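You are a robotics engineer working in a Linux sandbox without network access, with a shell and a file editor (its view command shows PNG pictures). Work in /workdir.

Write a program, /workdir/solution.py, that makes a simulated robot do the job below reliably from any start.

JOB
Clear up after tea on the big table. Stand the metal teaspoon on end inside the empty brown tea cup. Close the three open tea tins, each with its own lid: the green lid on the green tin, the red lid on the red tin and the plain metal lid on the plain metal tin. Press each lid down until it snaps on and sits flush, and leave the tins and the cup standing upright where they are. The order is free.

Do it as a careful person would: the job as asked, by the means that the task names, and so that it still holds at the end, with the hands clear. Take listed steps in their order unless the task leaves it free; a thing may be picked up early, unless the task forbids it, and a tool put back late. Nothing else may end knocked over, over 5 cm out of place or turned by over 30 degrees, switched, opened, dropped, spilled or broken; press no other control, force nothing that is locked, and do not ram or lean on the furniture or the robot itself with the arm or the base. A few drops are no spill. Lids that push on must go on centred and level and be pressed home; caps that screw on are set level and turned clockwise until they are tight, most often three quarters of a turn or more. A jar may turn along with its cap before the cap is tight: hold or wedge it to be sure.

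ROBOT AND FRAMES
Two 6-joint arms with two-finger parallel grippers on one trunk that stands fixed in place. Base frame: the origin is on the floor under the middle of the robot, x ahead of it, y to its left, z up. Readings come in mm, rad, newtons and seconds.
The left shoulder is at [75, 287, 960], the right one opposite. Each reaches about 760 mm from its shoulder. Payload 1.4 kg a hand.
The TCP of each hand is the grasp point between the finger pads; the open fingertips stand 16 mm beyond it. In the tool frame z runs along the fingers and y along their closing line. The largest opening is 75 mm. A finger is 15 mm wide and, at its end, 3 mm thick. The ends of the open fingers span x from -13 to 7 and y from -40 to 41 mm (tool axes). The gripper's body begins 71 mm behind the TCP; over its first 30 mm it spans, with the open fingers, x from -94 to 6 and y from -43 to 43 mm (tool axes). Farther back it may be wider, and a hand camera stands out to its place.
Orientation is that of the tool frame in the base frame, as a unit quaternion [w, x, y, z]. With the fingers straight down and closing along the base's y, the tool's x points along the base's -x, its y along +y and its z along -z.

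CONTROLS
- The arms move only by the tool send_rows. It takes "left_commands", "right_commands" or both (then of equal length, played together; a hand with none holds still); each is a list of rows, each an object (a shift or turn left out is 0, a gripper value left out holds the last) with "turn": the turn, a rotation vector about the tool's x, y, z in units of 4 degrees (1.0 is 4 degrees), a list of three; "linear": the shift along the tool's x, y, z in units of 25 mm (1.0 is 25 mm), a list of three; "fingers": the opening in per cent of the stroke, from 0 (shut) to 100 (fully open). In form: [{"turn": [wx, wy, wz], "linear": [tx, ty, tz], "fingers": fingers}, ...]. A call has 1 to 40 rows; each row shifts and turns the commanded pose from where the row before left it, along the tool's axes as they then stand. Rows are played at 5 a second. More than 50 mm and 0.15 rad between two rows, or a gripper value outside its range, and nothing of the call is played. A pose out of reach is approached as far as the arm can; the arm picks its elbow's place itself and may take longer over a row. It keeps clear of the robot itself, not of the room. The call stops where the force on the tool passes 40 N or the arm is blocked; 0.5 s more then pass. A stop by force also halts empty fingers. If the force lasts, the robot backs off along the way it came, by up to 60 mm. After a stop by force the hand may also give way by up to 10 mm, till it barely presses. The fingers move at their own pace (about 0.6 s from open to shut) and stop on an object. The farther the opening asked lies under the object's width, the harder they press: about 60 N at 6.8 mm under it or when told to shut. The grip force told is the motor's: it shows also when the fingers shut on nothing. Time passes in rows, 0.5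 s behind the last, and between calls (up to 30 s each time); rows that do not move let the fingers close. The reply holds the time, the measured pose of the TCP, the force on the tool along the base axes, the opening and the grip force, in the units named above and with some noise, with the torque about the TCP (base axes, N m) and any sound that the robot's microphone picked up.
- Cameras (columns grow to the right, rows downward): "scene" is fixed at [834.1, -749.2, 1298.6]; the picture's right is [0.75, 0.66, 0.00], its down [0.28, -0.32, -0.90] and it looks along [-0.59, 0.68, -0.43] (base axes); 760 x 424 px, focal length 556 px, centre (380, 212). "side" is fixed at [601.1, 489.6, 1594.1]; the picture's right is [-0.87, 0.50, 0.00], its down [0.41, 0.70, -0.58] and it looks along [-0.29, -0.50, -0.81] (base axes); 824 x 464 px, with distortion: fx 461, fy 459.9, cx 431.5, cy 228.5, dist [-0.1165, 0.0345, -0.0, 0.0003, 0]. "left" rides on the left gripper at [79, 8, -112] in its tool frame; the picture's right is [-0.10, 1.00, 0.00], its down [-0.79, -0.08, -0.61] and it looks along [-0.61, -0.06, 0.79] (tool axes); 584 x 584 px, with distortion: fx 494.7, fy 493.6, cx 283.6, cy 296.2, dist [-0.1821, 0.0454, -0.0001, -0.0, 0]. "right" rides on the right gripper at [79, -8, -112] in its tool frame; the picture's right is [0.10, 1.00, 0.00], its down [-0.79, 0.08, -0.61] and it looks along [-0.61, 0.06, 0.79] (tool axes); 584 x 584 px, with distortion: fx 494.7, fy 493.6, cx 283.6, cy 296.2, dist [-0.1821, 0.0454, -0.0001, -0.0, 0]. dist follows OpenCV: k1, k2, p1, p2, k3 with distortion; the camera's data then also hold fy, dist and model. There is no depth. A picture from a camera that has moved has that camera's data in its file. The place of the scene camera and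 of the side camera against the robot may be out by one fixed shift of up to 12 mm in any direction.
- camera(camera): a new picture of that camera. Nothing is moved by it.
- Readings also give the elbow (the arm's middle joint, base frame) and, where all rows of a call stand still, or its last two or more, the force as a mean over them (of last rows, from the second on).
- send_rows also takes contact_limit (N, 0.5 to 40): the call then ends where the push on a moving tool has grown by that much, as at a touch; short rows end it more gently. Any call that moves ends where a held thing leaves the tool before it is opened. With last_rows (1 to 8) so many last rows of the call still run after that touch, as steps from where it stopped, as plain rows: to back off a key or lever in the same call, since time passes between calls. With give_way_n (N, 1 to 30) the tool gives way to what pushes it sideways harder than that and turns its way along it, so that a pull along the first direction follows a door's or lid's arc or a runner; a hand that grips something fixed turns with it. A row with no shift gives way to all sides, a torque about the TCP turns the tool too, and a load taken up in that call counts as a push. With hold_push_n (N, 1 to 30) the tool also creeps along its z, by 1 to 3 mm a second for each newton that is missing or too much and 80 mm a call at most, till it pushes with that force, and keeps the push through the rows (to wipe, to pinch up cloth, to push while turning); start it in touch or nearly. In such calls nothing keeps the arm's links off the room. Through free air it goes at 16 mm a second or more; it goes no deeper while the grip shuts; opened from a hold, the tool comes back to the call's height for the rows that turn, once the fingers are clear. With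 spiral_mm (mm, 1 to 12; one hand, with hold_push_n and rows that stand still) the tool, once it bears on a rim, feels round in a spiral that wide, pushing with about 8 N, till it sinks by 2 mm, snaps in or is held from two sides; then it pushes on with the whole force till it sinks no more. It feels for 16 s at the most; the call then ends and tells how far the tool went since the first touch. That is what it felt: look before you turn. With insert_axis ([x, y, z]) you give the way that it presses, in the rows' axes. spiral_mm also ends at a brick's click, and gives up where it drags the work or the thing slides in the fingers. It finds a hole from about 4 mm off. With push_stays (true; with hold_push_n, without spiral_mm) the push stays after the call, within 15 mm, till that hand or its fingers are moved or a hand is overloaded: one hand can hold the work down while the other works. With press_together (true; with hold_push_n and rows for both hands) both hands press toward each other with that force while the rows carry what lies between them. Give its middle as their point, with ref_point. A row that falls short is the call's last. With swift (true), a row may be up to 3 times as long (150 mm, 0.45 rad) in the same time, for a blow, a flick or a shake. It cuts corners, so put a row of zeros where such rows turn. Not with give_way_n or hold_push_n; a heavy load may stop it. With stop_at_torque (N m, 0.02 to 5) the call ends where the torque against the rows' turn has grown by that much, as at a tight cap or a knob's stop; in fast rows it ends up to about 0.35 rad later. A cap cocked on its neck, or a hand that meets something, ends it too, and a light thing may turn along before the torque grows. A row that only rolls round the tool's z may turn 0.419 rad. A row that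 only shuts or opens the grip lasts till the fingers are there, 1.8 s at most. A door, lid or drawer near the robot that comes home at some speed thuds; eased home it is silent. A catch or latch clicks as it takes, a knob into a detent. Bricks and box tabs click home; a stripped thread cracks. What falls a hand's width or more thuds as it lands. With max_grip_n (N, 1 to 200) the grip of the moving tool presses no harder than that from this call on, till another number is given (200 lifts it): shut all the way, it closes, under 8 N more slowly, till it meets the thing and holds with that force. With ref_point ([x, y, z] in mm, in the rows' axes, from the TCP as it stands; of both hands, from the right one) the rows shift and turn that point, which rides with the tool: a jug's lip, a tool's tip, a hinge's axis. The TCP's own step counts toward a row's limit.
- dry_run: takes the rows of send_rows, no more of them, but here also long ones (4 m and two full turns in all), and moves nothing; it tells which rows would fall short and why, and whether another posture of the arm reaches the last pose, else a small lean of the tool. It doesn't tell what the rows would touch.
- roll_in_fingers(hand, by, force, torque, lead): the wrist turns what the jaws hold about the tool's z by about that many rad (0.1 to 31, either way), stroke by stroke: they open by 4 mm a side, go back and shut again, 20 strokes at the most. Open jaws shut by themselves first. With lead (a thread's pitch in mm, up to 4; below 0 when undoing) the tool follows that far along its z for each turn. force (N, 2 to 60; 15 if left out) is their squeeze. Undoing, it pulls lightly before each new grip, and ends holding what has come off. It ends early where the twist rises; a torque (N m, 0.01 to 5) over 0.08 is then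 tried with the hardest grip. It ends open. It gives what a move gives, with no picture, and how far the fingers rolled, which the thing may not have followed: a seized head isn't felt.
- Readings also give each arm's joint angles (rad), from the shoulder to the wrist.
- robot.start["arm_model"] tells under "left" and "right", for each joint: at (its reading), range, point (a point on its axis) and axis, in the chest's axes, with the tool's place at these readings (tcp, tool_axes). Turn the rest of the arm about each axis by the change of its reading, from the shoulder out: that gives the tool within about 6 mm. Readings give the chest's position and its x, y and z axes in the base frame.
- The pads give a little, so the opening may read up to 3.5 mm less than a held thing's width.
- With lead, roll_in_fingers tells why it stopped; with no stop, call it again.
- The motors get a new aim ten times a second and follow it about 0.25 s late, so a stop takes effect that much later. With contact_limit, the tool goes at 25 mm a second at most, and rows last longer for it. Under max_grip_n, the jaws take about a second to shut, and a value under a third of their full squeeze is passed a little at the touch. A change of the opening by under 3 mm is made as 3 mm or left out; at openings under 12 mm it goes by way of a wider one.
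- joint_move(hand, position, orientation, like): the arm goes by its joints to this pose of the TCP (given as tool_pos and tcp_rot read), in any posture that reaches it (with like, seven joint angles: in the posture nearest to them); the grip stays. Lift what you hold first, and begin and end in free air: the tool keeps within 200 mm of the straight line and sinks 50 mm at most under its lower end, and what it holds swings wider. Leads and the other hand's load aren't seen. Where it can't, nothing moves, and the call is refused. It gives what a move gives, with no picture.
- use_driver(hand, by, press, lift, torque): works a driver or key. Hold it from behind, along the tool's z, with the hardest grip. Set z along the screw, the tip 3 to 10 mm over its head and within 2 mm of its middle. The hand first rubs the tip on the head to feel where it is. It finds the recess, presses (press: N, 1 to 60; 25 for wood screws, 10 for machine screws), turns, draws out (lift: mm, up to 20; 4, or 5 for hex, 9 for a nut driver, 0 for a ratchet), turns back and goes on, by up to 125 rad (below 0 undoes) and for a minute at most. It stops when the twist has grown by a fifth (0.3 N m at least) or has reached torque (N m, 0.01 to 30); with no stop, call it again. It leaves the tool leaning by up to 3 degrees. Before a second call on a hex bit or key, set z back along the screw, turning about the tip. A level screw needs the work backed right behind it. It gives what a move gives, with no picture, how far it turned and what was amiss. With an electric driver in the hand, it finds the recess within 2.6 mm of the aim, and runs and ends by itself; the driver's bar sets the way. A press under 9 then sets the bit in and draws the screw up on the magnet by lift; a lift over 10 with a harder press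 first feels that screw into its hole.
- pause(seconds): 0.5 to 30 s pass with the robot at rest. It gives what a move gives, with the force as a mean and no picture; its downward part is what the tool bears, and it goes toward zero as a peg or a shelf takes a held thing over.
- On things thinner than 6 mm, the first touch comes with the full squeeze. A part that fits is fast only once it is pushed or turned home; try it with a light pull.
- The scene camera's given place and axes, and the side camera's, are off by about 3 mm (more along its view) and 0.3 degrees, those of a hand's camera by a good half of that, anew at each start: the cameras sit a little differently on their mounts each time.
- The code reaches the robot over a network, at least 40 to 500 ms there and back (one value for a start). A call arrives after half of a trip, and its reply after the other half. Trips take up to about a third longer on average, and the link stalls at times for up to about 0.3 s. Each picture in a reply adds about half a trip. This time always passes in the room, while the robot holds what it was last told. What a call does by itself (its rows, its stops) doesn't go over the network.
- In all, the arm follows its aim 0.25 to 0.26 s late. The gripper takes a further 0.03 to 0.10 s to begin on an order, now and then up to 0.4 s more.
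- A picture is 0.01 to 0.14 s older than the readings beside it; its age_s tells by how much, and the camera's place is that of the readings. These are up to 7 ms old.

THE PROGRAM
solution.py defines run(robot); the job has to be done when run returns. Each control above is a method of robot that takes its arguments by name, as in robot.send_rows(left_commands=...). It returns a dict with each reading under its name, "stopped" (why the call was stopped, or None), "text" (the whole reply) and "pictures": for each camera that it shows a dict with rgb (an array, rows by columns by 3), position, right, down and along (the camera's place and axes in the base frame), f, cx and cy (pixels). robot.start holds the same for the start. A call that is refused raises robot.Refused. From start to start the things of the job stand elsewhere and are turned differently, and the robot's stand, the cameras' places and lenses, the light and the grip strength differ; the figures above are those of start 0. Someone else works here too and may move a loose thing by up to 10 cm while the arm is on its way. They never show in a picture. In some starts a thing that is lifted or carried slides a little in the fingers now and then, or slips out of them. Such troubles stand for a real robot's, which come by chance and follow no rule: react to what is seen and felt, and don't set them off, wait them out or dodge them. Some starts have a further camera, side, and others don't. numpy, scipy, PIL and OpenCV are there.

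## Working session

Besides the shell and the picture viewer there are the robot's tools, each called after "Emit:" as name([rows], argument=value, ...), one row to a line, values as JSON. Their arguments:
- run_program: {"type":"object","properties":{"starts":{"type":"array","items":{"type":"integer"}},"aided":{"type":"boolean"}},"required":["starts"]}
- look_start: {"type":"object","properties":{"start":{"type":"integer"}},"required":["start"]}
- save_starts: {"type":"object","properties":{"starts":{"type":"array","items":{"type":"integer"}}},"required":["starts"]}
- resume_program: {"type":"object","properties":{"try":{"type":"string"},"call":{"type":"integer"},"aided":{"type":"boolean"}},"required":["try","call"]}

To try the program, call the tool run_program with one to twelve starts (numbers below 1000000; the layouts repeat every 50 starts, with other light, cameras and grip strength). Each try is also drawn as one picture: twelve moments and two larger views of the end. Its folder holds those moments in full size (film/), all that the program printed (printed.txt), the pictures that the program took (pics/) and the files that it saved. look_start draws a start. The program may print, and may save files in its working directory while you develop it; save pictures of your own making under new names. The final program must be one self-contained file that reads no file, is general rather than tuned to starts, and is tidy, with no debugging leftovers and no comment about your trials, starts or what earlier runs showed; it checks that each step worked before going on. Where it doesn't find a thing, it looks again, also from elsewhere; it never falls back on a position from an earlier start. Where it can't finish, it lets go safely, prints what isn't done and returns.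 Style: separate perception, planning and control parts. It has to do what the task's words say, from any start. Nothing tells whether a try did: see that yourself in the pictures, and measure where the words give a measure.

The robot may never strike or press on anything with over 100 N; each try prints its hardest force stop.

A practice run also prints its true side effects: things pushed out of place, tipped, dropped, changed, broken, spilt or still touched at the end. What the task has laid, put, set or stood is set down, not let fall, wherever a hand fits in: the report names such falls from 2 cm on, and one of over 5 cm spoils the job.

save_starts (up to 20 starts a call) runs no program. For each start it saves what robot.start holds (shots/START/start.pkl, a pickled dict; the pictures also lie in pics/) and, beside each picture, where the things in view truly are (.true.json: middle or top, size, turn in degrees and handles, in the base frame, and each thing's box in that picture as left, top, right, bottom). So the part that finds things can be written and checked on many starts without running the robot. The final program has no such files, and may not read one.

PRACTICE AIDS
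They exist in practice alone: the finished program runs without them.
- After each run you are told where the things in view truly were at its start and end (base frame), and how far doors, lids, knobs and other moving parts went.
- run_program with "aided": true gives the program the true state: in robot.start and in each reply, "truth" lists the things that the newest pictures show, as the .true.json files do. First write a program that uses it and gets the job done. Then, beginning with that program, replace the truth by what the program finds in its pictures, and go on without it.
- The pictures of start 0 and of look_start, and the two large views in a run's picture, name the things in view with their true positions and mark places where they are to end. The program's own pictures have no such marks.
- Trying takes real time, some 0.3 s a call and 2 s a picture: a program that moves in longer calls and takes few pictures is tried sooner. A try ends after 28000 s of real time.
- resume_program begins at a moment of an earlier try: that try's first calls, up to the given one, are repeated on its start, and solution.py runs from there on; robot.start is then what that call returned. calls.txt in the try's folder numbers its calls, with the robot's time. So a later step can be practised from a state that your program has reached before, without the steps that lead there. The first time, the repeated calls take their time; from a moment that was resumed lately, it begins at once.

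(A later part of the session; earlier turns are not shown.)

```bash
cd /workdir && cat dev/src/00_head.py dev/src/10_arm.py dev/src/20_view.py dev/src/22_fit.py
```

```text
"""Clear up after tea: close three tins with their lids, stand the teaspoon in the brown cup.

Parts: geometry, the arm's model, perception, planning, control, and the job itself.
Lengths are in mm, angles in rad, positions in the base frame unless said otherwise.
"""
from contextlib import suppress
from dataclasses import dataclass
from itertools import combinations, product
from typing import NamedTuple

import cv2
import numpy as np
from scipy.ndimage import maximum_filter
from scipy.optimize import least_squares
from scipy.spatial.transform import Rotation

# ============================================================ geometry

UP = np.array([0.0, 0.0, 1.0])
DEG = np.pi / 180


def length(v):
    return np.linalg.norm(v, axis=-1)


def unit(v):
    return v / np.maximum(np.linalg.norm(v, axis=-1, keepdims=True), 1e-12)


def rot_x(a):
    c, s = np.cos(a), np.sin(a)
    return np.array([[1, 0, 0], [0, c, -s], [0, s, c]])


def rot_y(a):
    c, s = np.cos(a), np.sin(a)
    return np.array([[c, 0, s], [0, 1, 0], [-s, 0, c]])


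def rot_z(a):
    c, s = np.cos(a), np.sin(a)
    return np.array([[c, -s, 0], [s, c, 0], [0, 0, 1]])


def turn_by(vector):
    return Rotation.from_rotvec(vector).as_matrix()


def turn_of(matrix):
    return Rotation.from_matrix(matrix).as_rotvec()


def angle_between(a, b):
    return np.arctan2(length(np.cross(a, b)), a @ b)


def turn_between(a, b):
    """The shortest turn that takes direction a to direction b."""
    return turn_by(unit(np.cross(a, b)) * angle_between(a, b))


def heading(yaw):
    return np.array([np.cos(yaw), np.sin(yaw), 0.0])


def yaw_of(v):
    return np.arctan2(v[1], v[0])


def across(v, axis):
    """The part of v that lies square to a unit axis."""
    return v - (v @ axis)[..., None] * axis


def square_to(axis):
    """Two unit vectors square to an axis and to each other; for an upright one, y and -x."""
    first = unit(np.cross(axis, [1.0, 0.0, 0.0] if abs(axis[0]) < 0.8 else UP))
    return first, np.cross(axis, first)


def circle(axis, count):
    """Unit vectors evenly spread round an axis."""
    first, second = square_to(axis)
    angles = np.linspace(0, 2 * np.pi, count, endpoint=False)
    return np.outer(np.cos(angles), first) + np.outer(np.sin(angles), second)


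def hand_axes(yaw, pitch):
    """Tool axes with a level closing line; the fingers lean by pitch from straight down toward yaw."""
    return rot_z(yaw) @ rot_y(np.pi - pitch)


class Pose(NamedTuple):
    pos: np.ndarray
    axes: np.ndarray

    def apply(self, points):
        return self.pos + points @ self.axes.T

    def shifted(self, by):
        return Pose(self.pos + by, self.axes)

    def then(self, inner):
        """Where a pose lies that is given in this one's frame."""
        return Pose(self.apply(inner.pos), self.axes @ inner.axes)

    def inverse(self):
        return Pose(-self.pos @ self.axes, self.axes.T)


# ============================================================ the arm's model

class Kinematics:
    """Closed-form model of one arm as its motors read it, measured out of robot.start['arm_model']."""

    def __init__(self, model, chest):
        used = [0, 1, 3, 4, 5, 6]
        points = np.array(model["point"])[used] + chest
        axes = np.array(model["axis"])[used]
        tcp, tool = np.array(model["tcp"]) + chest, np.array(model["tool_axes"]).T
        wrist = points[4] + axes[4] * ((points[3] - points[4]) @ axes[4])
        self.foot = np.array([points[0, 0], points[0, 1], points[1, 2]])
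        self.crank = length(points[1, :2] - points[0, :2])
        self.upper = length(points[2] - points[1])
        self.fore = length(points[3] - points[2])
        self.neck = length(wrist - points[3])
        self.wrist_to_tcp = tool.T @ (tcp - wrist)
        self.home = self.inverse(Pose(tcp, tool))
        sign = np.sign(np.sum(self.frames(self.home)[1] * axes, axis=1))
        spans = np.array(model["range"])[used] - np.array(model["at"])[used, None]
        self.limits = np.sort(self.home[:, None] + sign[:, None] * spans, axis=1)

    def frames(self, q):
        """The pose of the TCP, the joints' axes, and points on them."""
        turn = rot_z(q[0])
        side = turn[:, 1]
        pitch = np.cumsum(q[1:4])
        link = [turn @ [np.sin(a), 0.0, np.cos(a)] for a in pitch]
        shoulder = self.foot + self.crank * turn[:, 0]
        elbow = shoulder + self.upper * link[0]
        knuckle = elbow + self.fore * link[1]
        wrist = knuckle + self.neck * link[2]
        hand = turn @ rot_y(pitch[2])
        tool = hand @ rot_x(q[4]) @ rot_z(q[5])
        axes = np.array([UP, side, side, side, hand[:, 0], tool[:, 2]])
        points = np.array([self.foot, shoulder, elbow, knuckle, wrist, wrist])
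        return Pose(wrist + tool @ self.wrist_to_tcp, tool), axes, points

    def pose(self, q):
        return self.frames(q)[0]

    def inverse(self, pose):
        """Joint angles for a pose; the elbow is straight where the pose is too far."""
        wrist = pose.apply(-self.wrist_to_tcp) - self.foot
        yaw = yaw_of(wrist)
        local = rot_z(-yaw) @ pose.axes
        pitch = np.arctan2(local[0, 2], local[2, 2]) % (2 * np.pi)
        swing = -np.arcsin(np.clip(local[1, 2], -1, 1))
        roll = yaw_of((rot_x(-swing) @ rot_y(-pitch) @ local)[:, 0])
        out = length(wrist[:2]) - self.crank - self.neck * np.sin(pitch)
        high = wrist[2] - self.neck * np.cos(pitch)
        cosine = (out ** 2 + high ** 2 - self.upper ** 2 - self.fore ** 2) / (2 * self.upper * self.fore)
        bend = np.arccos(np.clip(cosine, -1, 1))
        lift = np.arctan2(out, high) - np.arctan2(self.fore * np.sin(bend), self.upper + self.fore * np.cos(bend))
        return np.array([yaw, lift, bend, pitch - lift - bend, swing, roll])

    def room(self, q):
        """How far the joints are from the nearest limit, or from a straight elbow."""
        return min(np.min(q - self.limits[:, 0]), np.min(self.limits[:, 1] - q), q[2] - 0.25)

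    def allowed(self, q):
        """The nearest joint angles that keep within the limits, with the elbow bent."""
        short = max(0.2 - q[2], 0.0)
        bent = q + short * np.array([0, -0.5, 1, -0.5, 0, 0])
        return np.clip(bent, self.limits[:, 0] + 0.01, self.limits[:, 1] - 0.01)

    def levers(self, q):
        """How the TCP moves with each joint, one row a joint."""
        pose, axes, points = self.frames(q)
        return np.cross(axes, pose.pos - points)


def read_pose(reply, side):
    w, x, y, z = reply[f"{side}_tcp_rot"]
    return Pose(np.array(reply[f"{side}_tool_pos"], float), Rotation.from_quat([x, y, z, w]).as_matrix())


def camera_pose(picture):
    u, _, vt = np.linalg.svd(np.array([picture["right"], picture["down"], picture["along"]], float).T)
    return Pose(np.array(picture["position"], float), u @ vt)


class ArmModel:
    """Where a hand truly is for given joint readings. The errors are learnt from the hand's pictures."""

    JOINT_DOUBT = np.array([0.5, 0.5, 0.5, 3.0, 3.0, 3.0]) * DEG
    PLACE_DOUBT = 5.0

    def __init__(self, start, side):
        self.side = side
        self.kinematics = Kinematics(start["arm_model"][side], np.array(start["chest position"]))
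        self.mount = read_pose(start, side).inverse().then(camera_pose(start["pictures"][side]))
        self.mount_error = np.zeros(3)
        self.errors = np.zeros(9)

    def pose(self, joints):
        return self.kinematics.pose(joints + self.errors[:6]).shifted(self.errors[6:])

    def joints(self, pose):
        return self.kinematics.inverse(pose.shifted(-self.errors[6:])) - self.errors[:6]

    def between(self, start, goal, part):
        """The pose that part of the way along: the TCP goes straight, the hand turns as the joints do."""
        first, last = self.joints(start), self.joints(goal)
        return Pose(start.pos + part * (goal.pos - start.pos), self.pose(first + part * (last - first)).axes)

    def joints_in(self, picture):
        """The joint readings at which the hand took a picture."""
        return self.kinematics.inverse(camera_pose(picture).then(self.mount.inverse()))

    def room(self, pose):
        """How freely a pose is reached, in rad of the joints; below zero, it is not."""
        joints = self.joints(pose)
        return min(self.kinematics.room(joints), self.kinematics.room(joints + self.errors[:6]),
                   0.03 + self.gap_to_trunk(self.kinematics.pose(joints)) / 100)

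    def gap_to_trunk(self, pose):
        """How much nearer the robot lets a hand come to the trunk's beam and to its own arm's foot."""
        tcp, camera, wrist = pose.apply(np.array([np.zeros(3), self.mount.pos, -self.kinematics.wrist_to_tcp])) \
            - self.kinematics.foot
        return min(max(camera[0] - 135, camera[2] + 75), max(tcp[0] - 175, tcp[2] + 60),
                   length(camera[:2]) - 100, max(length(wrist[:2]) - 195, wrist[2] - 60))

    def bearing(self, place):
        """The yaw of a place as seen from the arm's foot."""
        return yaw_of(place - self.kinematics.foot)

    def strain(self):
        """The errors as multiples of what is to be expected of them."""
        home = self.kinematics.home
        shift = self.pose(home).pos - self.kinematics.pose(home).pos
        return np.r_[self.errors[:6] / self.JOINT_DOUBT, shift / self.PLACE_DOUBT]


# ============================================================ perception: pictures

TABLE = 740.0
OPEN = 75.0

# Corners of a finger, of its carrier and of the gripper's body in the tool frame; the first two count y from the pad.
FINGER_HULL = np.array([[7, 0, 16], [-7, 0, 16], [7, 3.5, 16], [7, 9, -12], [-20, 0, -12], [7, 26, -56],
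                        [7, 26, -75], [7, 0, -75], [-60, 0, -75], [-60, 26, -75]], float)
CARRIER_HULL = np.array(list(product((-92, 7), (0, 26), (-58, -70))), float)
BODY_HULL = np.array(list(product((-95, 8), (-44, 44), (-68, -100))), float)


def gripper_hulls(opening):
    fingers = product((FINGER_HULL, CARRIER_HULL), (-1, 1))
    return [BODY_HULL] + [(hull + [0, opening / 2, 0]) * [1, side, 1] for hull, side in fingers]


class Picture:
    """One picture, with its camera's lens and place."""

    def __init__(self, picture):
        self.eye, self.axes = camera_pose(picture)
        self.focal = np.array([picture["f"], picture.get("fy", picture["f"])], float)
        self.middle = np.array([picture["cx"], picture["cy"]], float) - 0.5
        self.dist = np.array(picture.get("dist", np.zeros(5)), float)
        rgb = np.asarray(picture["rgb"])[..., :3].astype(np.float32) / 255
        self.lab = cv2.cvtColor(cv2.GaussianBlur(rgb, (0, 0), 0.7), cv2.COLOR_RGB2Lab)
        self.free = np.zeros(rgb.shape[:2], np.uint8)
        self.free[2:-2, 2:-2] = 1

    def cover(self, points, margin=5):
        """Mark what lies behind a convex body as hidden."""
        hull = cv2.convexHull(np.clip(self.project(points), -3000, 3000).astype(np.int32))
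        cv2.fillConvexPoly(self.free, hull, 0)
        cv2.polylines(self.free, [hull], True, 0, 2 * margin)

    def project(self, points):
        local = (points - self.eye) @ self.axes
        xy = local[..., :2] / np.maximum(local[..., 2:], 1.0)
        r2 = np.minimum(np.sum(xy ** 2, axis=-1, keepdims=True), 1.5)
        k1, k2, _, _, k3 = self.dist
        return xy * (1 + r2 * (k1 + r2 * (k2 + r2 * k3))) * self.focal + self.middle

    def colours(self, pixels):
        return resample(self.lab, pixels, cv2.INTER_LINEAR)

    def sees(self, pixels):
        return resample(self.free, pixels, cv2.INTER_NEAREST) > 0


class View(Picture):
    """A picture of a hand's camera, with the camera placed where the hand truly is."""

    def __init__(self, picture, model, opening):
        super().__init__(picture)
        self.model, self.joints = model, model.joints_in(picture)
        self.place()
        for hull in gripper_hulls(opening):
            self.cover(self.hand.apply(hull))

    def place(self):
        """Put the camera where the arm's model now says it was."""
        self.hand = self.model.pose(self.joints)
        self.eye, self.axes = self.hand.then(self.model.mount.shifted(self.model.mount_error))


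def resample(image, pixels, how):
    flat = pixels.reshape(-1, pixels.shape[-2], 2).astype(np.float32)
    values = cv2.remap(image, flat, None, how, borderMode=cv2.BORDER_REPLICATE)
    return values.reshape(pixels.shape[:-1] + image.shape[2:])


def centre_camera(model, views):
    """Correct the camera's place along the closing line, by where the dark open fingers show."""
    z = np.linspace(-10, 12, 12)
    inner = np.stack([np.interp(z, (-12, 16), (-20, -7)), np.interp(z, (-12, 12), (-1.1, 0.4)), z], axis=1)
    outer = np.stack([7 + 0 * z, np.interp(z, (-12, 12), (7.4, 3.2)), z], axis=1)
    shifts = np.multiply.outer(np.arange(-4, 4, 0.1), [0, 1, 0])
    contrast = np.zeros(len(shifts))
    for view, side, (edge, outward) in product(views, (-1, 1), ((inner, -1), (outer, 1))):
        for off in (-0.7, 0.7):
            line = (edge + [0, OPEN / 2 + off * outward, 0]) * [1, side, 1]
            light = view.colours(view.project(view.hand.apply(line + shifts[:, None])))[..., 0]
            contrast += np.sign(off) * light.mean(axis=1)
    model.mount_error -= shifts[np.argmax(cv2.blur(contrast[:, None], (1, 9)))]
    for view in views:
        view.place()


# ============================================================ perception: shapes and their fit

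@dataclass(frozen=True)
class Round:
    """A round thing, placed by the middle of its top. Its circles are (radius, depth below the top).

    Rims show all the way round from above, bands on the near side only; a wall joins two circles.
    Its colour is read on the circles of its skin.
    """
    height: float
    radius: float
    rims: tuple
    bands: tuple
    walls: tuple
    skin: tuple
    least_score: float = 0.68

    def outline(self, axes, toward):
        """The edges shown to an eye that lies at toward from it: points and their tangents."""
        axis = axes[:, 2]
        front = unit(across(toward, axis))
        side = np.cross(axis, front)
        above, away = toward @ axis, max(toward @ front, 1e-6)
        points, tangents = [], []
        for number, (radius, depth) in enumerate(self.rims + self.bands):
            if number < len(self.rims) and above + depth > 0.06 * away:
                angles = np.linspace(-np.pi, np.pi, 60, endpoint=False)
            else:
                angles = np.linspace(-0.88, 0.88, 24) * np.arccos(min(radius / away, 1.0))
            out = np.outer(np.cos(angles), front) + np.outer(np.sin(angles), side)
            points.append(radius * out - depth * axis)
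            tangents.append(np.cross(axis, out))
        for (r0, d0), (r1, d1) in self.walls:
            cosine = (r0 - (r1 - r0) / (d1 - d0) * (above + d0)) / away
            for sign in (-1, 1) if abs(cosine) < 1 else ():
                out = cosine * front + sign * np.sqrt(1 - cosine ** 2) * side
                line = np.linspace(r0 * out - d0 * axis, r1 * out - d1 * axis, max(4, int((d1 - d0) / 3.5)))
                points.append(line)
                tangents.append(np.tile(unit(line[1] - line[0]), (len(line), 1)))
        return np.vstack(points), np.vstack(tangents)

    def hull(self):
        ring = self.radius * circle(UP, 24)
        return np.vstack([ring, ring - self.height * UP])


def closed(tin, lid):
    """The shape of a tin with its lid pressed home."""
    def lowered(circles):
        return tuple((radius, depth + LID_RISE) for radius, depth in circles)

    return Round(tin.height + LID_RISE, lid.radius, lid.rims, lid.bands + lowered(tin.bands[2:]),
                 lid.walls + (lowered(tin.walls[-1]),), lowered(tin.skin))


@dataclass(frozen=True)
class Teaspoon:
    """The spoon as it lies, placed by the point of the table under its middle; x runs toward the bowl."""
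    end_height: float
    neck_height: float
    bowl_height: float

    END, NECK, BOWL, TIP = -70.0, 20.0, 47.5, 70.0

    def spine(self, x):
        """Points on the middle line of the handle."""
        return np.stack([x, 0 * x, np.interp(x, (self.END, self.NECK), (self.end_height, self.neck_height))], axis=-1)

    def lines(self):
        """The two sides of the handle, its end, and the bowl's rim."""
        x = np.linspace(self.END + 4, self.NECK, 24)
        half = np.outer(np.interp(x, (self.END, self.END + 22, self.NECK), (4.3, 4.3, 2.0)), [0, 1, 0])
        end = np.array([[self.END + 1, y, self.end_height] for y in (-1.5, 1.5)])
        angles = np.linspace(-2.7, 2.7, 30)
        bowl = np.stack([self.BOWL + (self.TIP - self.BOWL) * np.cos(angles),
                         14 * np.sin(angles) * (1 - 0.12 * np.cos(angles)), self.bowl_height + 0 * angles], axis=1)
        return [self.spine(x) + half, self.spine(x) - half, end, bowl]

    def outline(self, axes, toward):
        lines = [line @ axes.T for line in self.lines()]
        return np.vstack(lines), np.vstack([unit(np.gradient(line, axis=0)) for line in lines])

    def hull(self):
        return self.outline(np.eye(3), UP)[0][::3]

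    def surround(self):
        """Points on the table about a centimetre outside the outline."""
        x = np.linspace(self.END, self.TIP, 15)
        half = np.interp(x, (self.END, self.NECK, self.BOWL, self.TIP), (13, 13, 24, 18))
        ends = list(product((self.END - 10, self.TIP + 12), (-5, 0, 5), [4]))
        return np.vstack([np.column_stack([x, side * half, 4 + 0 * x]) for side in (-1, 1)] + [ends])


CADDY_LID = Round(28.0, 37.4, rims=((36.75, 0.2),), bands=((37.4, 27.0),), walls=(((37.4, 3.0), (37.4, 26.0)),),
                  skin=((10, 0), (20, 0), (30, 0), (37, 8), (37, 18)), least_score=0.75)
METAL_LID = Round(28.0, 36.5, rims=((35.5, 0.2),), bands=((36.5, 27.2),), walls=(((36.5, 3.0), (36.5, 26.0)),),
                  skin=((10, 0), (20, 0), (30, 0)))
CADDY = Round(109.0, 36.0, rims=((33.6, 0.2),), bands=((33.6, 23.2), (35.9, 24.1), (35.9, 26.1)),
              walls=(((33.6, 3.0), (33.6, 20.0)), ((35.9, 31.0), (35.9, 102.0))),
              skin=((36, 31), (36, 40), (36, 50), (36, 60), (36, 68)))
METAL_TIN = Round(131.0, 36.0, rims=((32.6, 0.2),), bands=((32.7, 23.7), (35.8, 31.3), (35.8, 124.0)),
                  walls=(((32.7, 3.0), (32.7, 20.0)), ((35.8, 38.0), (35.8, 118.0))),
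                  skin=((36, 40), (36, 55), (36, 70), (36, 85)))
CUP = Round(78.0, 34.0, rims=((33.8, 0.0), (29.6, 0.0)), bands=((33.5, 4.2), (33.5, 8.2)),
            walls=(((33.5, 12.0), (31.4, 52.0)),), skin=((10, 0), (20, 0), (32, 20), (31, 35)))
SPOON, UPTURNED_SPOON = Teaspoon(2.0, 13.0, 11.5), Teaspoon(22.0, 2.0, 3.5)
LID_RISE = 4.0


@dataclass
class Fix:
    """A fitted pose: how well the edges match, what part of them is in view, and the covariance."""
    pos: np.ndarray
    axes: np.ndarray
    score: float
    seen: float
    spread: np.ndarray

    @property
    def axis(self):
        return self.axes[:, 2]


def standing(pos, axis=UP):
    return Pose(pos, np.column_stack(square_to(axis) + (axis,)))


def edges_near(view, points, tangents, reach):
    """For each point: its pixel and normal, and the places and strengths of the edges along the normal."""
    pixels = view.project(points)
    along = unit(view.project(points + 0.3 * tangents) - pixels)
    normals = along[:, ::-1] * [1, -1]
    steps = np.arange(-reach - 2, reach + 3)
    grid = (pixels[:, None, None] + np.linspace(-3, 3, 5)[:, None, None] * along[:, None, None]
            + steps[:, None] * normals[:, None, None])
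    profile = view.colours(grid).mean(axis=1)
    slope = length(profile[:, 2:] - profile[:, :-2]) / 2
    free = view.sees(grid[:, 2])[:, 2:-2]
    before, here, after = slope[:, :-2], slope[:, 1:-1], slope[:, 2:]
    peak = (here > before) & (here >= after) & free
    places = steps[2:-2] + peak * 0.5 * (before - after) / np.minimum(before - 2 * here + after, -1e-6)
    return pixels, normals, places, peak * here ** 2 / (here ** 2 + 1.5 ** 2), free[:, reach]


def fit(view, shape, guess, slack, lean, spin=0.1 * DEG, reaches=(14, 8, 5, 3)):
    """Move a shape, by about slack, lean and spin at most, until its outline lies on the picture's edges."""
    prior = np.diag(np.r_[np.broadcast_to(slack, 3), lean, lean, spin] ** -2.0)
    change = np.zeros(6)
    for reach in reaches:
        pos = guess.pos + change[:3]
        points, tangents = shape.outline(guess.axes @ turn_by(change[3:]), view.eye - pos)
        pixels, normals, places, strengths, free = edges_near(view, pos + points, tangents, reach)
        moves = list(np.eye(3)) + [np.cross(hinge, points) for hinge in guess.axes.T]
        slopes = np.stack([np.sum((view.project(pos + points + 0.01 * move) - pixels) * normals, axis=1) / 0.01
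                           for move in moves], axis=1)
        step = np.zeros(6)
        for blur in np.geomspace(reach / 2, max(reach / 5, 0.7), 6):
            weights = strengths * np.exp(-0.5 * ((places - (slopes @ step)[:, None]) / blur) ** 2)
            weights /= (weights.sum(axis=1, keepdims=True) + 0.15) * 4 * max(blur, 1.0) ** 2
            normal = slopes.T @ (slopes * weights.sum(axis=1)[:, None]) + prior
            step = np.linalg.solve(normal, slopes.T @ (weights * places).sum(axis=1) - prior @ change)
        change += step
    hits = (strengths * np.exp(-0.5 * ((places - (slopes @ step)[:, None]) / 1.2) ** 2)).max(axis=1)
    return Fix(guess.pos + change[:3], guess.axes @ turn_by(change[3:]), hits[free].sum() / (free.sum() + 3),
               free.mean(), np.linalg.inv(normal))
```

```bash
cd /workdir && cat dev/src/24_find.py dev/src/26_scene.py dev/src/40_control.py
```

```text
# ============================================================ perception: finding things

SEARCHED = (200.0, 720.0), (-560.0, 560.0)
MAP_STEP = 2.0
MAP_X, MAP_Y = np.mgrid[-24:25, -24:25] * MAP_STEP


def from_above(view, height):
    """The picture laid flat on a level plane: its points, their colours, and which of them are in view."""
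    xs, ys = (np.arange(low, high, MAP_STEP) for low, high in SEARCHED)
    grid = np.stack(np.meshgrid(xs, ys, [height], indexing="ij"), axis=-1)[:, :, 0]
    pixels = view.project(grid)
    return grid, view.colours(pixels), view.sees(pixels)


def ring_kernel(radius, width):
    ring = np.exp(-0.5 * ((np.hypot(MAP_X, MAP_Y) - radius) / width) ** 2)
    return ring / ring.sum()


def peaks(response, least, count):
    """Where the highest peaks of a map lie, as indices."""
    found = zip(*np.nonzero((response == maximum_filter(response, 15)) & (response > least)))
    return sorted(found, key=lambda index: -response[index])[:count]


def hue_of(lab):
    return np.degrees(np.arctan2(lab[..., 2], lab[..., 1]))


def usual_hue(view):
    """The hue of most of the colourful part of a picture, which is that of the table's wood."""
    lab = view.lab[view.free > 0][::15]
    chroma = length(lab[:, 1:])
    return np.median(hue_of(lab[chroma >= np.median(chroma)]))


def ring_places(view, shape):
    """Places where a ring of the size of a shape's top shows at the height of that top."""
    grid, lab, free = from_above(view, TABLE + shape.height)
    gx, gy = (cv2.Sobel(lab, cv2.CV_32F, *order) / 8 for order in ((0, 1), (1, 0)))
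    weight = cv2.erode(free.astype(np.float32), None) / (np.sum(gx ** 2 + gy ** 2, axis=-1) + 1.5 ** 2)
    lines = np.sum(gx ** 2 - gy ** 2, axis=-1) * weight, np.sum(2 * gx * gy, axis=-1) * weight
    twice = 2 * np.arctan2(MAP_Y, MAP_X)
    rings = [ring_kernel(scale * shape.rims[0][0], 1.5) for scale in (0.92, 1.0, 1.08)]
    response = np.max([cv2.filter2D(lines[0], -1, ring * np.cos(twice))
                       + cv2.filter2D(lines[1], -1, ring * np.sin(twice)) for ring in rings], axis=0)
    return [grid[peak] for peak in peaks(response, 0.25, 7)]


def skin_colours(view, shape, fix):
    """Lightness, chroma and hue (in degrees) of the parts of a fitted thing that tell its colour."""
    out = circle(fix.axis, 36)
    facing = out @ unit(across(view.eye - fix.pos, fix.axis)) > 0.4
    points = np.vstack([radius * out[facing | (depth == 0)] - depth * fix.axis for radius, depth in shape.skin])
    pixels = view.project(fix.pos + points)
    lab = view.colours(pixels)[view.sees(pixels)]
    return lab[:, 0], length(lab[:, 1:]), hue_of(lab)


def looks_like(name, view, shape, fix):
    """Whether a fitted thing has the colours of the thing of that name."""
    light, chroma, hue = skin_colours(view, shape, fix)
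    if len(light) < 12:
        return False
    green = np.mean((hue > 104) & (chroma > 14))
    red = np.mean((hue > 0) & (hue < 50) & (chroma > 28))
    most = 0.5 if name.endswith("lid") else 0.06
    if name == "green tin" and np.mean((hue > usual_hue(view) + 17) & (chroma > 14)) > 0.3:
        return True
    if name.startswith("green"):
        return green > max(most, 3 * red)
    if name.startswith("red"):
        return red > max(most, 3 * green)
    if name == "cup":
        return np.median(light) < 32 and 25 < np.median(hue) < 80
    return np.median(light) > 20 and max(green, red) < 1.2 * most


def find_round_things(view, shapes):
    """Names and fixes of the named shapes that stand in a picture taken from well above them."""
    found = []
    for shape in dict.fromkeys(shapes.values()):
        for place in ring_places(view, shape):
            fix = fit(view, shape, standing(place), 25.0, 4 * DEG)
            if fix.score > shape.least_score and fix.seen > 0.45 and abs(fix.pos[2] - place[2]) < 35:
                found += [(name, fix) for name in shapes
                          if shapes[name] == shape and looks_like(name, view, shape, fix)]
    return found


def best_fit(view, shape, guesses, *freedom):
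    return max((fit(view, shape, guess, *freedom) for guess in guesses), key=lambda fix: fix.score)


def find_spoons(view):
    """What may be the spoon lying on the table, as (evidence, fix): a grey blob and line with wood all round."""
    grid, lab, free = from_above(view, TABLE + SPOON.bowl_height)
    if free.sum() < 100:
        return []
    wood = max(np.percentile(lab[..., 2][free], 70), 8.0)
    wood_hue = np.median(hue_of(lab[free & (lab[..., 2] >= min(0.8 * wood, lab[..., 2][free].max()))]))

    def greyness(colours):
        return np.clip(1 - colours[..., 2] / wood, 0, 1)

    def handle_contrast(shape, places, turns):
        spine = shape.spine(np.linspace(SPOON.END + 5, SPOON.NECK - 5, 16))
        lanes = spine + np.array([[0, 0, 0], [0, -10, 0], [0, 10, 0]])[:, None]
        pixels = view.project(places[:, None] + np.einsum("tij,lpj->ltpi", turns, lanes))
        middle, left, right = greyness(view.colours(pixels))
        return np.mean(np.clip(middle - np.maximum(left, right), -0.1, 0.3) * view.sees(pixels[0]), axis=1)

    def wood_round(fix):
        pixels = view.project(fix.pos + SPOON.surround() @ fix.axes.T)
        colours = view.colours(pixels)[view.sees(pixels)]
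        return np.sum((colours[:, 2] > 0.45 * wood) & (np.abs(hue_of(colours) - wood_hue) < 12)) / max(len(colours), 1)

    grey = np.where(free, greyness(lab), 0.3).astype(np.float32)
    blobs = cv2.filter2D(grey, -1, ring_kernel(0, 7.0) - ring_kernel(29, 3.0))
    turns = np.array([rot_z(yaw) for yaw in np.arange(0, 360, 1.5) * DEG])
    found = []
    for peak, shape in product(peaks(blobs, 0.22, 16), (SPOON, UPTURNED_SPOON)):
        places = grid[peak] - turns @ [SPOON.BOWL, 0, SPOON.bowl_height]
        best = np.argmax(handle_contrast(shape, places, turns))
        guesses = [Pose(places[best] + turns[best] @ [x, 0, 0], turns[best]) for x in (-7, 0, 7)]
        fix = best_fit(view, shape, guesses, (8.0, 8.0, 1.0), 0.5 * DEG, 4 * DEG, (8, 5, 3, 3))
        if fix.seen > 0.75:
            contrast = blobs[peak] + handle_contrast(shape, fix.pos[None], fix.axes[None])[0]
            found.append((fix.score + wood_round(fix) + 0.6 * contrast - 0.04 * (shape is not SPOON), fix))
            fix.shape = shape  #D
    return found


def find_close_by(view, name, shape, top):
    """The fix of a standing thing that a close picture shows within some millimetres of top, or None."""
    guesses = [standing(top + [x, y, 0]) for x, y in product((-12, -4, 4, 12), repeat=2)]
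    fix = best_fit(view, shape, guesses, (8.0, 8.0, 4.0), 1.5 * DEG)
    return fix if fix.score > 0.5 and fix.seen > 0.3 and looks_like(name, view, shape, fix) else None


def find_spoon_close_by(view, spoon):
    """The fix of the spoon if a close picture shows it lying within some millimetres of that pose, or None."""
    guesses = [Pose(spoon.pos + spoon.axes @ [x, y, 0], spoon.axes) for x, y in product((-5, 5), (-8, -4, 0, 4, 8))]
    fixes = [best_fit(view, shape, guesses, (5.0, 5.0, 1.0), 0.5 * DEG, 2 * DEG) for shape in (SPOON, UPTURNED_SPOON)]
    fix = max(fixes, key=lambda fix: fix.score)
    note('  spoon close', fix.pos - spoon.pos, fix.score, fix.seen)  #D
    return fix if fix.score > 0.33 else None


def handle_shows(view, rim):
    """Whether a thin line, the spoon's handle, rises out of the cup and over its rim, at any place and slant."""
    at, skew, lean = np.array(list(product(range(0, 360, 3), range(-40, 41, 10), range(14, 44, 6)))).T * DEG
    rests = rim + 28 * np.column_stack([np.cos(at), np.sin(at), 0 * at])
    slants = np.column_stack([np.sin(lean) * np.cos(at + skew), np.sin(lean) * np.sin(at + skew), np.cos(lean)])
    sideways = np.cross(slants, unit(view.eye - rests))
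    lines = rests[:, None] + np.arange(-24, 46, 3)[:, None] * slants[:, None]
    pixels = view.project(lines + np.multiply.outer([0, -5, 5], unit(sideways))[:, :, None])
    middle, *sides = view.colours(pixels)
    contrast = length(middle - np.clip(middle, np.minimum(*sides), np.maximum(*sides))) * view.sees(pixels).all(axis=0)
    note('  handle', float(np.median(contrast[length(sideways) > 0.35], axis=1).max()))  #D
    return np.median(contrast[length(sideways) > 0.35], axis=1).max() > 10


def cup_has_gone(before, after, rim):
    """Whether the light table shows in a fixed camera's later picture where the dark cup stood."""
    inside = np.vstack([radius * circle(UP, 12) - depth * UP for radius, depth in product((12, 24), (0, 15, 30, 45))])
    pixels = before.project(rim + inside)
    change = after.colours(pixels) - before.colours(pixels)
    note('  cup change', np.mean((change[:, 0] > 12) & (change[:, 2] > 8) & before.sees(pixels)))  #D
    return np.mean((change[:, 0] > 12) & (change[:, 2] > 8) & before.sees(pixels)) > 0.08


def find_in_hand(view, shape, held):
    """The pose in the tool frame of a held lid, which may have slid or turned from held, or None."""
    guesses = [view.hand.then(Pose(held.pos + [x, 0, z], rot_y(turn * DEG) @ held.axes))
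               for x, z, turn in product((-6, 0, 6), (-6, 0, 6), (-12, 0, 12))]
    fix = best_fit(view, shape, guesses, 5.0, 6 * DEG)
    return view.hand.inverse().then(fix) if fix.score > 0.5 else None


# ============================================================ perception: the scene

class Sighting:
    """A standing thing as one picture shows it, kept in the camera's own frame."""

    def __init__(self, name, view, shape, fix):
        self.name, self.view, self.shape, self.seen, self.score = name, view, shape, fix.seen, fix.score
        self.top, self.axis = (fix.pos - view.eye) @ view.axes, fix.axis @ view.axes
        range_doubt = np.r_[0.008 * (fix.pos - view.eye), 0.0, 0.0]
        spread = fix.spread[:5, :5] + np.outer(range_doubt, range_doubt) + np.diag([0.8] * 3 + [0.4 * DEG] * 2) ** 2
        self.whiten = np.linalg.inv(np.linalg.cholesky(spread[2:, 2:]))
        self.gain = spread[:2, 2:] @ np.linalg.inv(spread[2:, 2:])

    def measure(self):
        """Its top if it stands upright on the table, and by how many sigmas the picture says otherwise."""
        top, axis = self.view.eye + self.view.axes @ self.top, self.view.axes @ self.axis
        amiss = np.array([top[2] - TABLE - self.shape.height, axis[0], axis[1]])
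        return np.append(top[:2] - self.gain @ amiss, TABLE + self.shape.height), self.whiten @ amiss

    def trust(self):
        return self.seen * (self.score - 0.45) / (1 + (length(self.measure()[1]) / 3) ** 2)


def softened(amiss, tolerance):
    """Rows of residuals, shrunk so that a row far beyond the tolerance hardly counts (Cauchy's loss)."""
    ratio = np.maximum(np.sum(amiss ** 2, axis=1, keepdims=True) / tolerance ** 2, 1e-9)
    return (amiss * np.sqrt(np.log1p(ratio) / ratio)).ravel()


def calibrate(models, sightings):
    """Find the arms' errors with which things stand upright on the table and stay put between pictures."""
    sure = [s for s in sightings if s.seen > 0.55]
    views = {s.view for s in sure}
    pairs = []
    for late, sighting in enumerate(sure):
        pairs += [(early, late) for early in range(late) if sure[early].name == sighting.name][-2:]

    def residuals(errors, tolerance):
        for model, own in zip(models, errors.reshape(len(models), -1)):
            model.errors = own
        for view in views:
            view.place()
        tops, amiss = np.reshape([s.measure() for s in sure], (-1, 2, 3)).transpose(1, 0, 2)
        moved = np.reshape([tops[a] - tops[b] for a, b in pairs], (-1, 3))[:, :2] / 2.0
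        strains = [model.strain() for model in models]
        return np.concatenate(strains + [softened(amiss, tolerance), softened(moved, tolerance)])

    errors = np.concatenate([model.errors for model in models])
    scale = np.tile([DEG] * 6 + [3.0] * 3, len(models))
    for tolerance in (8.0, 2.0):
        errors = least_squares(residuals, errors, x_scale=scale, ftol=1e-4, args=(tolerance,)).x
    residuals(errors, 2.0)
    for sighting in sightings:
        sighting.view.place()


class Scene:
    """What is known of the table: where the top of each round thing, and the spoon, were last seen."""

    SPOON_EVIDENCE = 1.92

    def __init__(self, models):
        self.models = models
        self.shapes = {"green lid": CADDY_LID, "red lid": CADDY_LID, "metal lid": METAL_LID,
                       "green tin": CADDY, "red tin": CADDY, "metal tin": METAL_TIN, "cup": CUP}
        self.sightings = []
        self.places, self.trust = {}, {}
        self.spoon = None
        self.table_axes = np.eye(3)

    def take_in(self, views):
        """Learn from pictures taken from above; gives the names of the things found in them."""
        fresh = [Sighting(name, view, self.shapes[name], fix)
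                 for view in views for name, fix in find_round_things(view, self.shapes)]
        found = self.add(fresh)
        for view in views:
            view.place()
        spoons = [(evidence - self.doubt(fix.pos), fix) for view in views for evidence, fix in find_spoons(view)]
        evidence, spoon = max(spoons, key=lambda entry: entry[0], default=(0.0, None))
        if evidence > self.SPOON_EVIDENCE:
            self.spoon = spoon
            found.add("spoon")
        return found

    def doubt(self, place):
        """What speaks against the spoon lying there: other things stand far back, and it is not moved far."""
        far_back = self.depth(place) > self.back() + 80
        far_off = self.spoon is not None and length(place - self.spoon.pos) > 130
        return 0.15 * far_back + 0.15 * far_off

    def add(self, fresh):
        """Calibrate anew and note where things stand; of two sightings at odds, the more trusted one counts."""
        self.sightings += fresh
        calibrate(self.models, self.sightings)
        found = set()
        for sighting in sorted(fresh, key=Sighting.trust, reverse=True):
            name, (top, amiss) = sighting.name, sighting.measure()
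            too_far = length(top - self.places.get(name, top)) > 150
            rivals = [other for other, place in self.places.items() if other != name and length((place - top)[:2]) < 45]
            if name in found or length(amiss) > 5 or too_far or any(self.trust[r] > sighting.trust() for r in rivals):
                continue
            for rival in rivals:
                self.forget(rival)
            self.places[name], self.trust[name] = top, sighting.trust()
            found.add(name)
        return found

    def confirm(self, view, name):
        """The exact fix of a thing in a close picture, or None if it is not where it was."""
        shape = self.shapes[name]
        fix = find_close_by(view, name, shape, self.places[name])
        if fix is None:
            return None
        sighting = Sighting(name, view, shape, fix)
        self.add([sighting])
        view.place()
        return fit(view, shape, standing(sighting.measure()[0]), (3.0, 3.0, 1.5), 0.5 * DEG, reaches=(8, 5, 3))

    def place_of(self, name):
        if name == "spoon":
            return self.spoon.pos if self.spoon else None
        return self.places.get(name)

    def forget(self, name):
        if name == "spoon":
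            self.spoon = None
        self.places.pop(name, None)

    def put_together(self, lid, tin):
        self.shapes[tin] = closed(self.shapes[tin], self.shapes.pop(lid))
        self.places[tin] = self.places[tin] + LID_RISE * UP
        self.forget(lid)

    def square_up(self):
        """Take the table's near edge to run along the row in which the lids lie."""
        lids = np.array([top for name, top in self.places.items() if name.endswith("lid")])
        if len(lids) > 1:
            self.table_axes = rot_z(min(np.arange(-70, 71) * DEG, key=lambda yaw: np.ptp(lids @ heading(yaw))))

    def depth(self, points):
        """How far points lie toward the table's far side."""
        return points @ self.table_axes[:, 0]

    def back(self):
        """The depth up to which the table is taken to hold nothing but the things of the job."""
        tall = [self.depth(top) for name, top in self.places.items() if not name.endswith("lid")]
        return np.median(tall or SEARCHED[0])

    def spots_near(self, place, yaws, feet):
        """Poses near a place, nearest first, in which a thing's feet lie where things have been seen standing."""
        seen = np.vstack([s.measure()[0] + 30 * circle(UP, 8) for s in self.sightings if length(s.measure()[1]) < 3])
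        table = cv2.convexHull(seen[:, :2].astype(np.float32))
        shifts = sorted(product(range(-120, 121, 30), range(-200, 201, 50), [0]), key=np.linalg.norm)
        for shift, yaw in product(shifts, yaws):
            pose = Pose(place + self.table_axes @ shift, rot_z(yaw))
            if all(cv2.pointPolygonTest(table, (x, y), False) > 0 for x, y, _ in pose.apply(feet)):
                yield pose

    def posts(self, *but):
        """The things as upright cylinders: rows of x, y, radius and the top's height."""
        rows = [(*top[:2], self.shapes[name].radius, top[2]) for name, top in self.places.items() if name not in but]
        if self.spoon and "spoon" not in but:
            rows += [(*(self.spoon.pos + x * self.spoon.axes[:, 0])[:2], radius, TABLE + 14)
                     for x, radius in ((-60, 10), (-40, 10), (-20, 10), (0, 10), (20, 10), (40, 15), (55, 15))]
        return np.array(rows).reshape(-1, 4)


# ============================================================ control

class Setback(Exception):
    """A step did not work out; the job may try it again."""


class Arm:
    """Brings one hand to true poses, although its joints are soft and stick."""

    LAG = np.array([3.0, 9.0, 9.0, 5.0, 5.0, 5.0]) * 1e-3
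    CLOSE_ENOUGH = np.array([1.0, 1.5, 1.5, 3.0, 3.0, 4.0]) * 1e-3
    STIFFNESS = np.array([80.0, 80.0, 80.0, 10.0, 10.0, 10.0]) * 1e3
    SLANT = 0.2
    REST = {"linear": [0.0, 0.0, 0.0]}

    def __init__(self, robot, side):
        self.robot, self.side = robot, side
        self.model = ArmModel(robot.start, side)
        self.snaps = 0
        self.read(robot.start)
        self.aim = self.joints

    @property
    def pose(self):
        return self.model.pose(self.joints)

    def read(self, reply):
        self.reply = reply
        self.joints = self.model.kinematics.inverse(read_pose(reply, self.side))
        self.opening = reply[f"{self.side}_grip_width"]
        self.snaps += "snap" in str(reply.get("heard", ""))

    def anchor(self):
        """In free air, command the pose that the hand has, so that the commanded pose is known exactly."""
        keys = "tool_pos", "tcp_rot", "joint angles"
        position, orientation, like = (self.reply[f"{self.side}_{key}"] for key in keys)
        self.aim = self.joints
        try:
            self.read(self.robot.joint_move(hand=self.side, position=position, orientation=orientation, like=like))
        except self.robot.Refused as refusal:
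            print(f"{self.side} arm: {refusal}")

    def send(self, rows):
        try:
            self.read(self.robot.send_rows(**{f"{self.side}_commands": rows}))
        except self.robot.Refused as refusal:
            raise Setback(str(refusal)) from refusal
        if self.reply["stopped"] or "out of reach" in self.reply["text"]:
            self.aim = self.joints
            raise Setback(self.reply["stopped"] or "a pose was out of reach")

    def steps(self, start, end, turn_rate):
        """The way between two sets of joint angles, as rows of allowed size with the angles they lead to."""
        step = self.model.kinematics.pose(start).inverse().then(self.model.kinematics.pose(end))
        turn = turn_of(step.axes)
        if length(step.pos) < 48 and length(turn) < turn_rate:
            return [({"linear": (step.pos / 25).tolist(), "turn": (turn / (4 * DEG)).tolist()}, end)]
        middle = (start + end) / 2
        return self.steps(start, middle, turn_rate) + self.steps(middle, end, turn_rate)

    def follow(self, aims, turn_rate=0.145):
        """Lead the commanded pose through these joint angles, kept within the joints' limits."""
        aims = [self.model.kinematics.allowed(aim) for aim in aims]
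        steps = [step for start, end in zip([self.aim] + aims, aims) for step in self.steps(start, end, turn_rate)]
        for first in range(0, len(steps), 39):
            rows, reached = zip(*steps[first:first + 39])
            self.send([*rows, self.REST])
            self.aim = reached[-1]

    def move(self, *goals, step=30.0):
        """Take the TCP along straight lines, easing in and out, each joint led by its friction's lag."""
        start, joints, aims = self.pose, self.joints, []
        lead = np.clip(self.aim - joints, -self.LAG, self.LAG)
        for goal in goals:
            swing = np.abs(self.model.joints(goal) - joints).max()
            count = int(max(length(goal.pos - start.pos) / step, swing / 0.09)) + 2
            for part in (1 - np.cos(np.linspace(0, np.pi, count + 1)[1:])) / 2:
                before, joints = joints, self.model.joints(self.model.between(start, goal, part))
                lead = np.where(np.abs(joints - before) > 3e-4, np.sign(joints - before) * self.LAG, lead)
                aims.append(joints + lead)
            start = goal
        self.follow(aims)

    def settle(self, goal, within=1.0, tries=5):
        """Work off what friction leaves of a move, till the TCP is that near to the goal."""
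        target = self.model.joints(goal)
        for _ in range(tries):
            if length((goal.pos - self.pose.pos) * [1, 1, 0.6]) < within:
                break
            miss, pull = target - self.joints, self.aim - self.joints
            way = np.sign(miss)
            lead = way * np.clip(way * pull, 0.7 * self.LAG, 3 * self.LAG)
            self.follow([np.where(np.abs(miss) > self.CLOSE_ENOUGH, target + lead, self.aim)])
        note('  settle', self.pose.pos - goal.pos, np.degrees(turn_of(self.pose.axes @ goal.axes.T)), _)  #D

    def nudge(self, shift):
        """Shift the commanded pose, whatever the hand is touching."""
        self.follow([self.model.joints(self.model.pose(self.aim).shifted(shift))])

    def bear(self, pose, force):
        """Hold a pose at the hand's present height and push down, by stretching each joint's spring.

        The push slants a little with the fingers: enough to spare the soft wrist, too little to tip a tin.
        """
        joints = self.model.joints(pose.shifted((self.pose.pos - pose.pos)[2] * UP))
        push = force * (self.SLANT * unit(across(pose.axes[:, 2], UP)) - UP)
        self.follow([joints + self.model.kinematics.levers(joints) @ push / self.STIFFNESS], turn_rate=0.03)

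    def set_fingers(self, opening):
        self.send([{"fingers": 100 * opening / OPEN}, self.REST])

    def look(self):
        view = View(self.robot.camera(camera=self.side)["pictures"][self.side], self.model, self.opening)
        self.joints = view.joints
        return view

    def look_from_afar(self):
        return Picture(self.robot.camera(camera="scene")["pictures"]["scene"])
```

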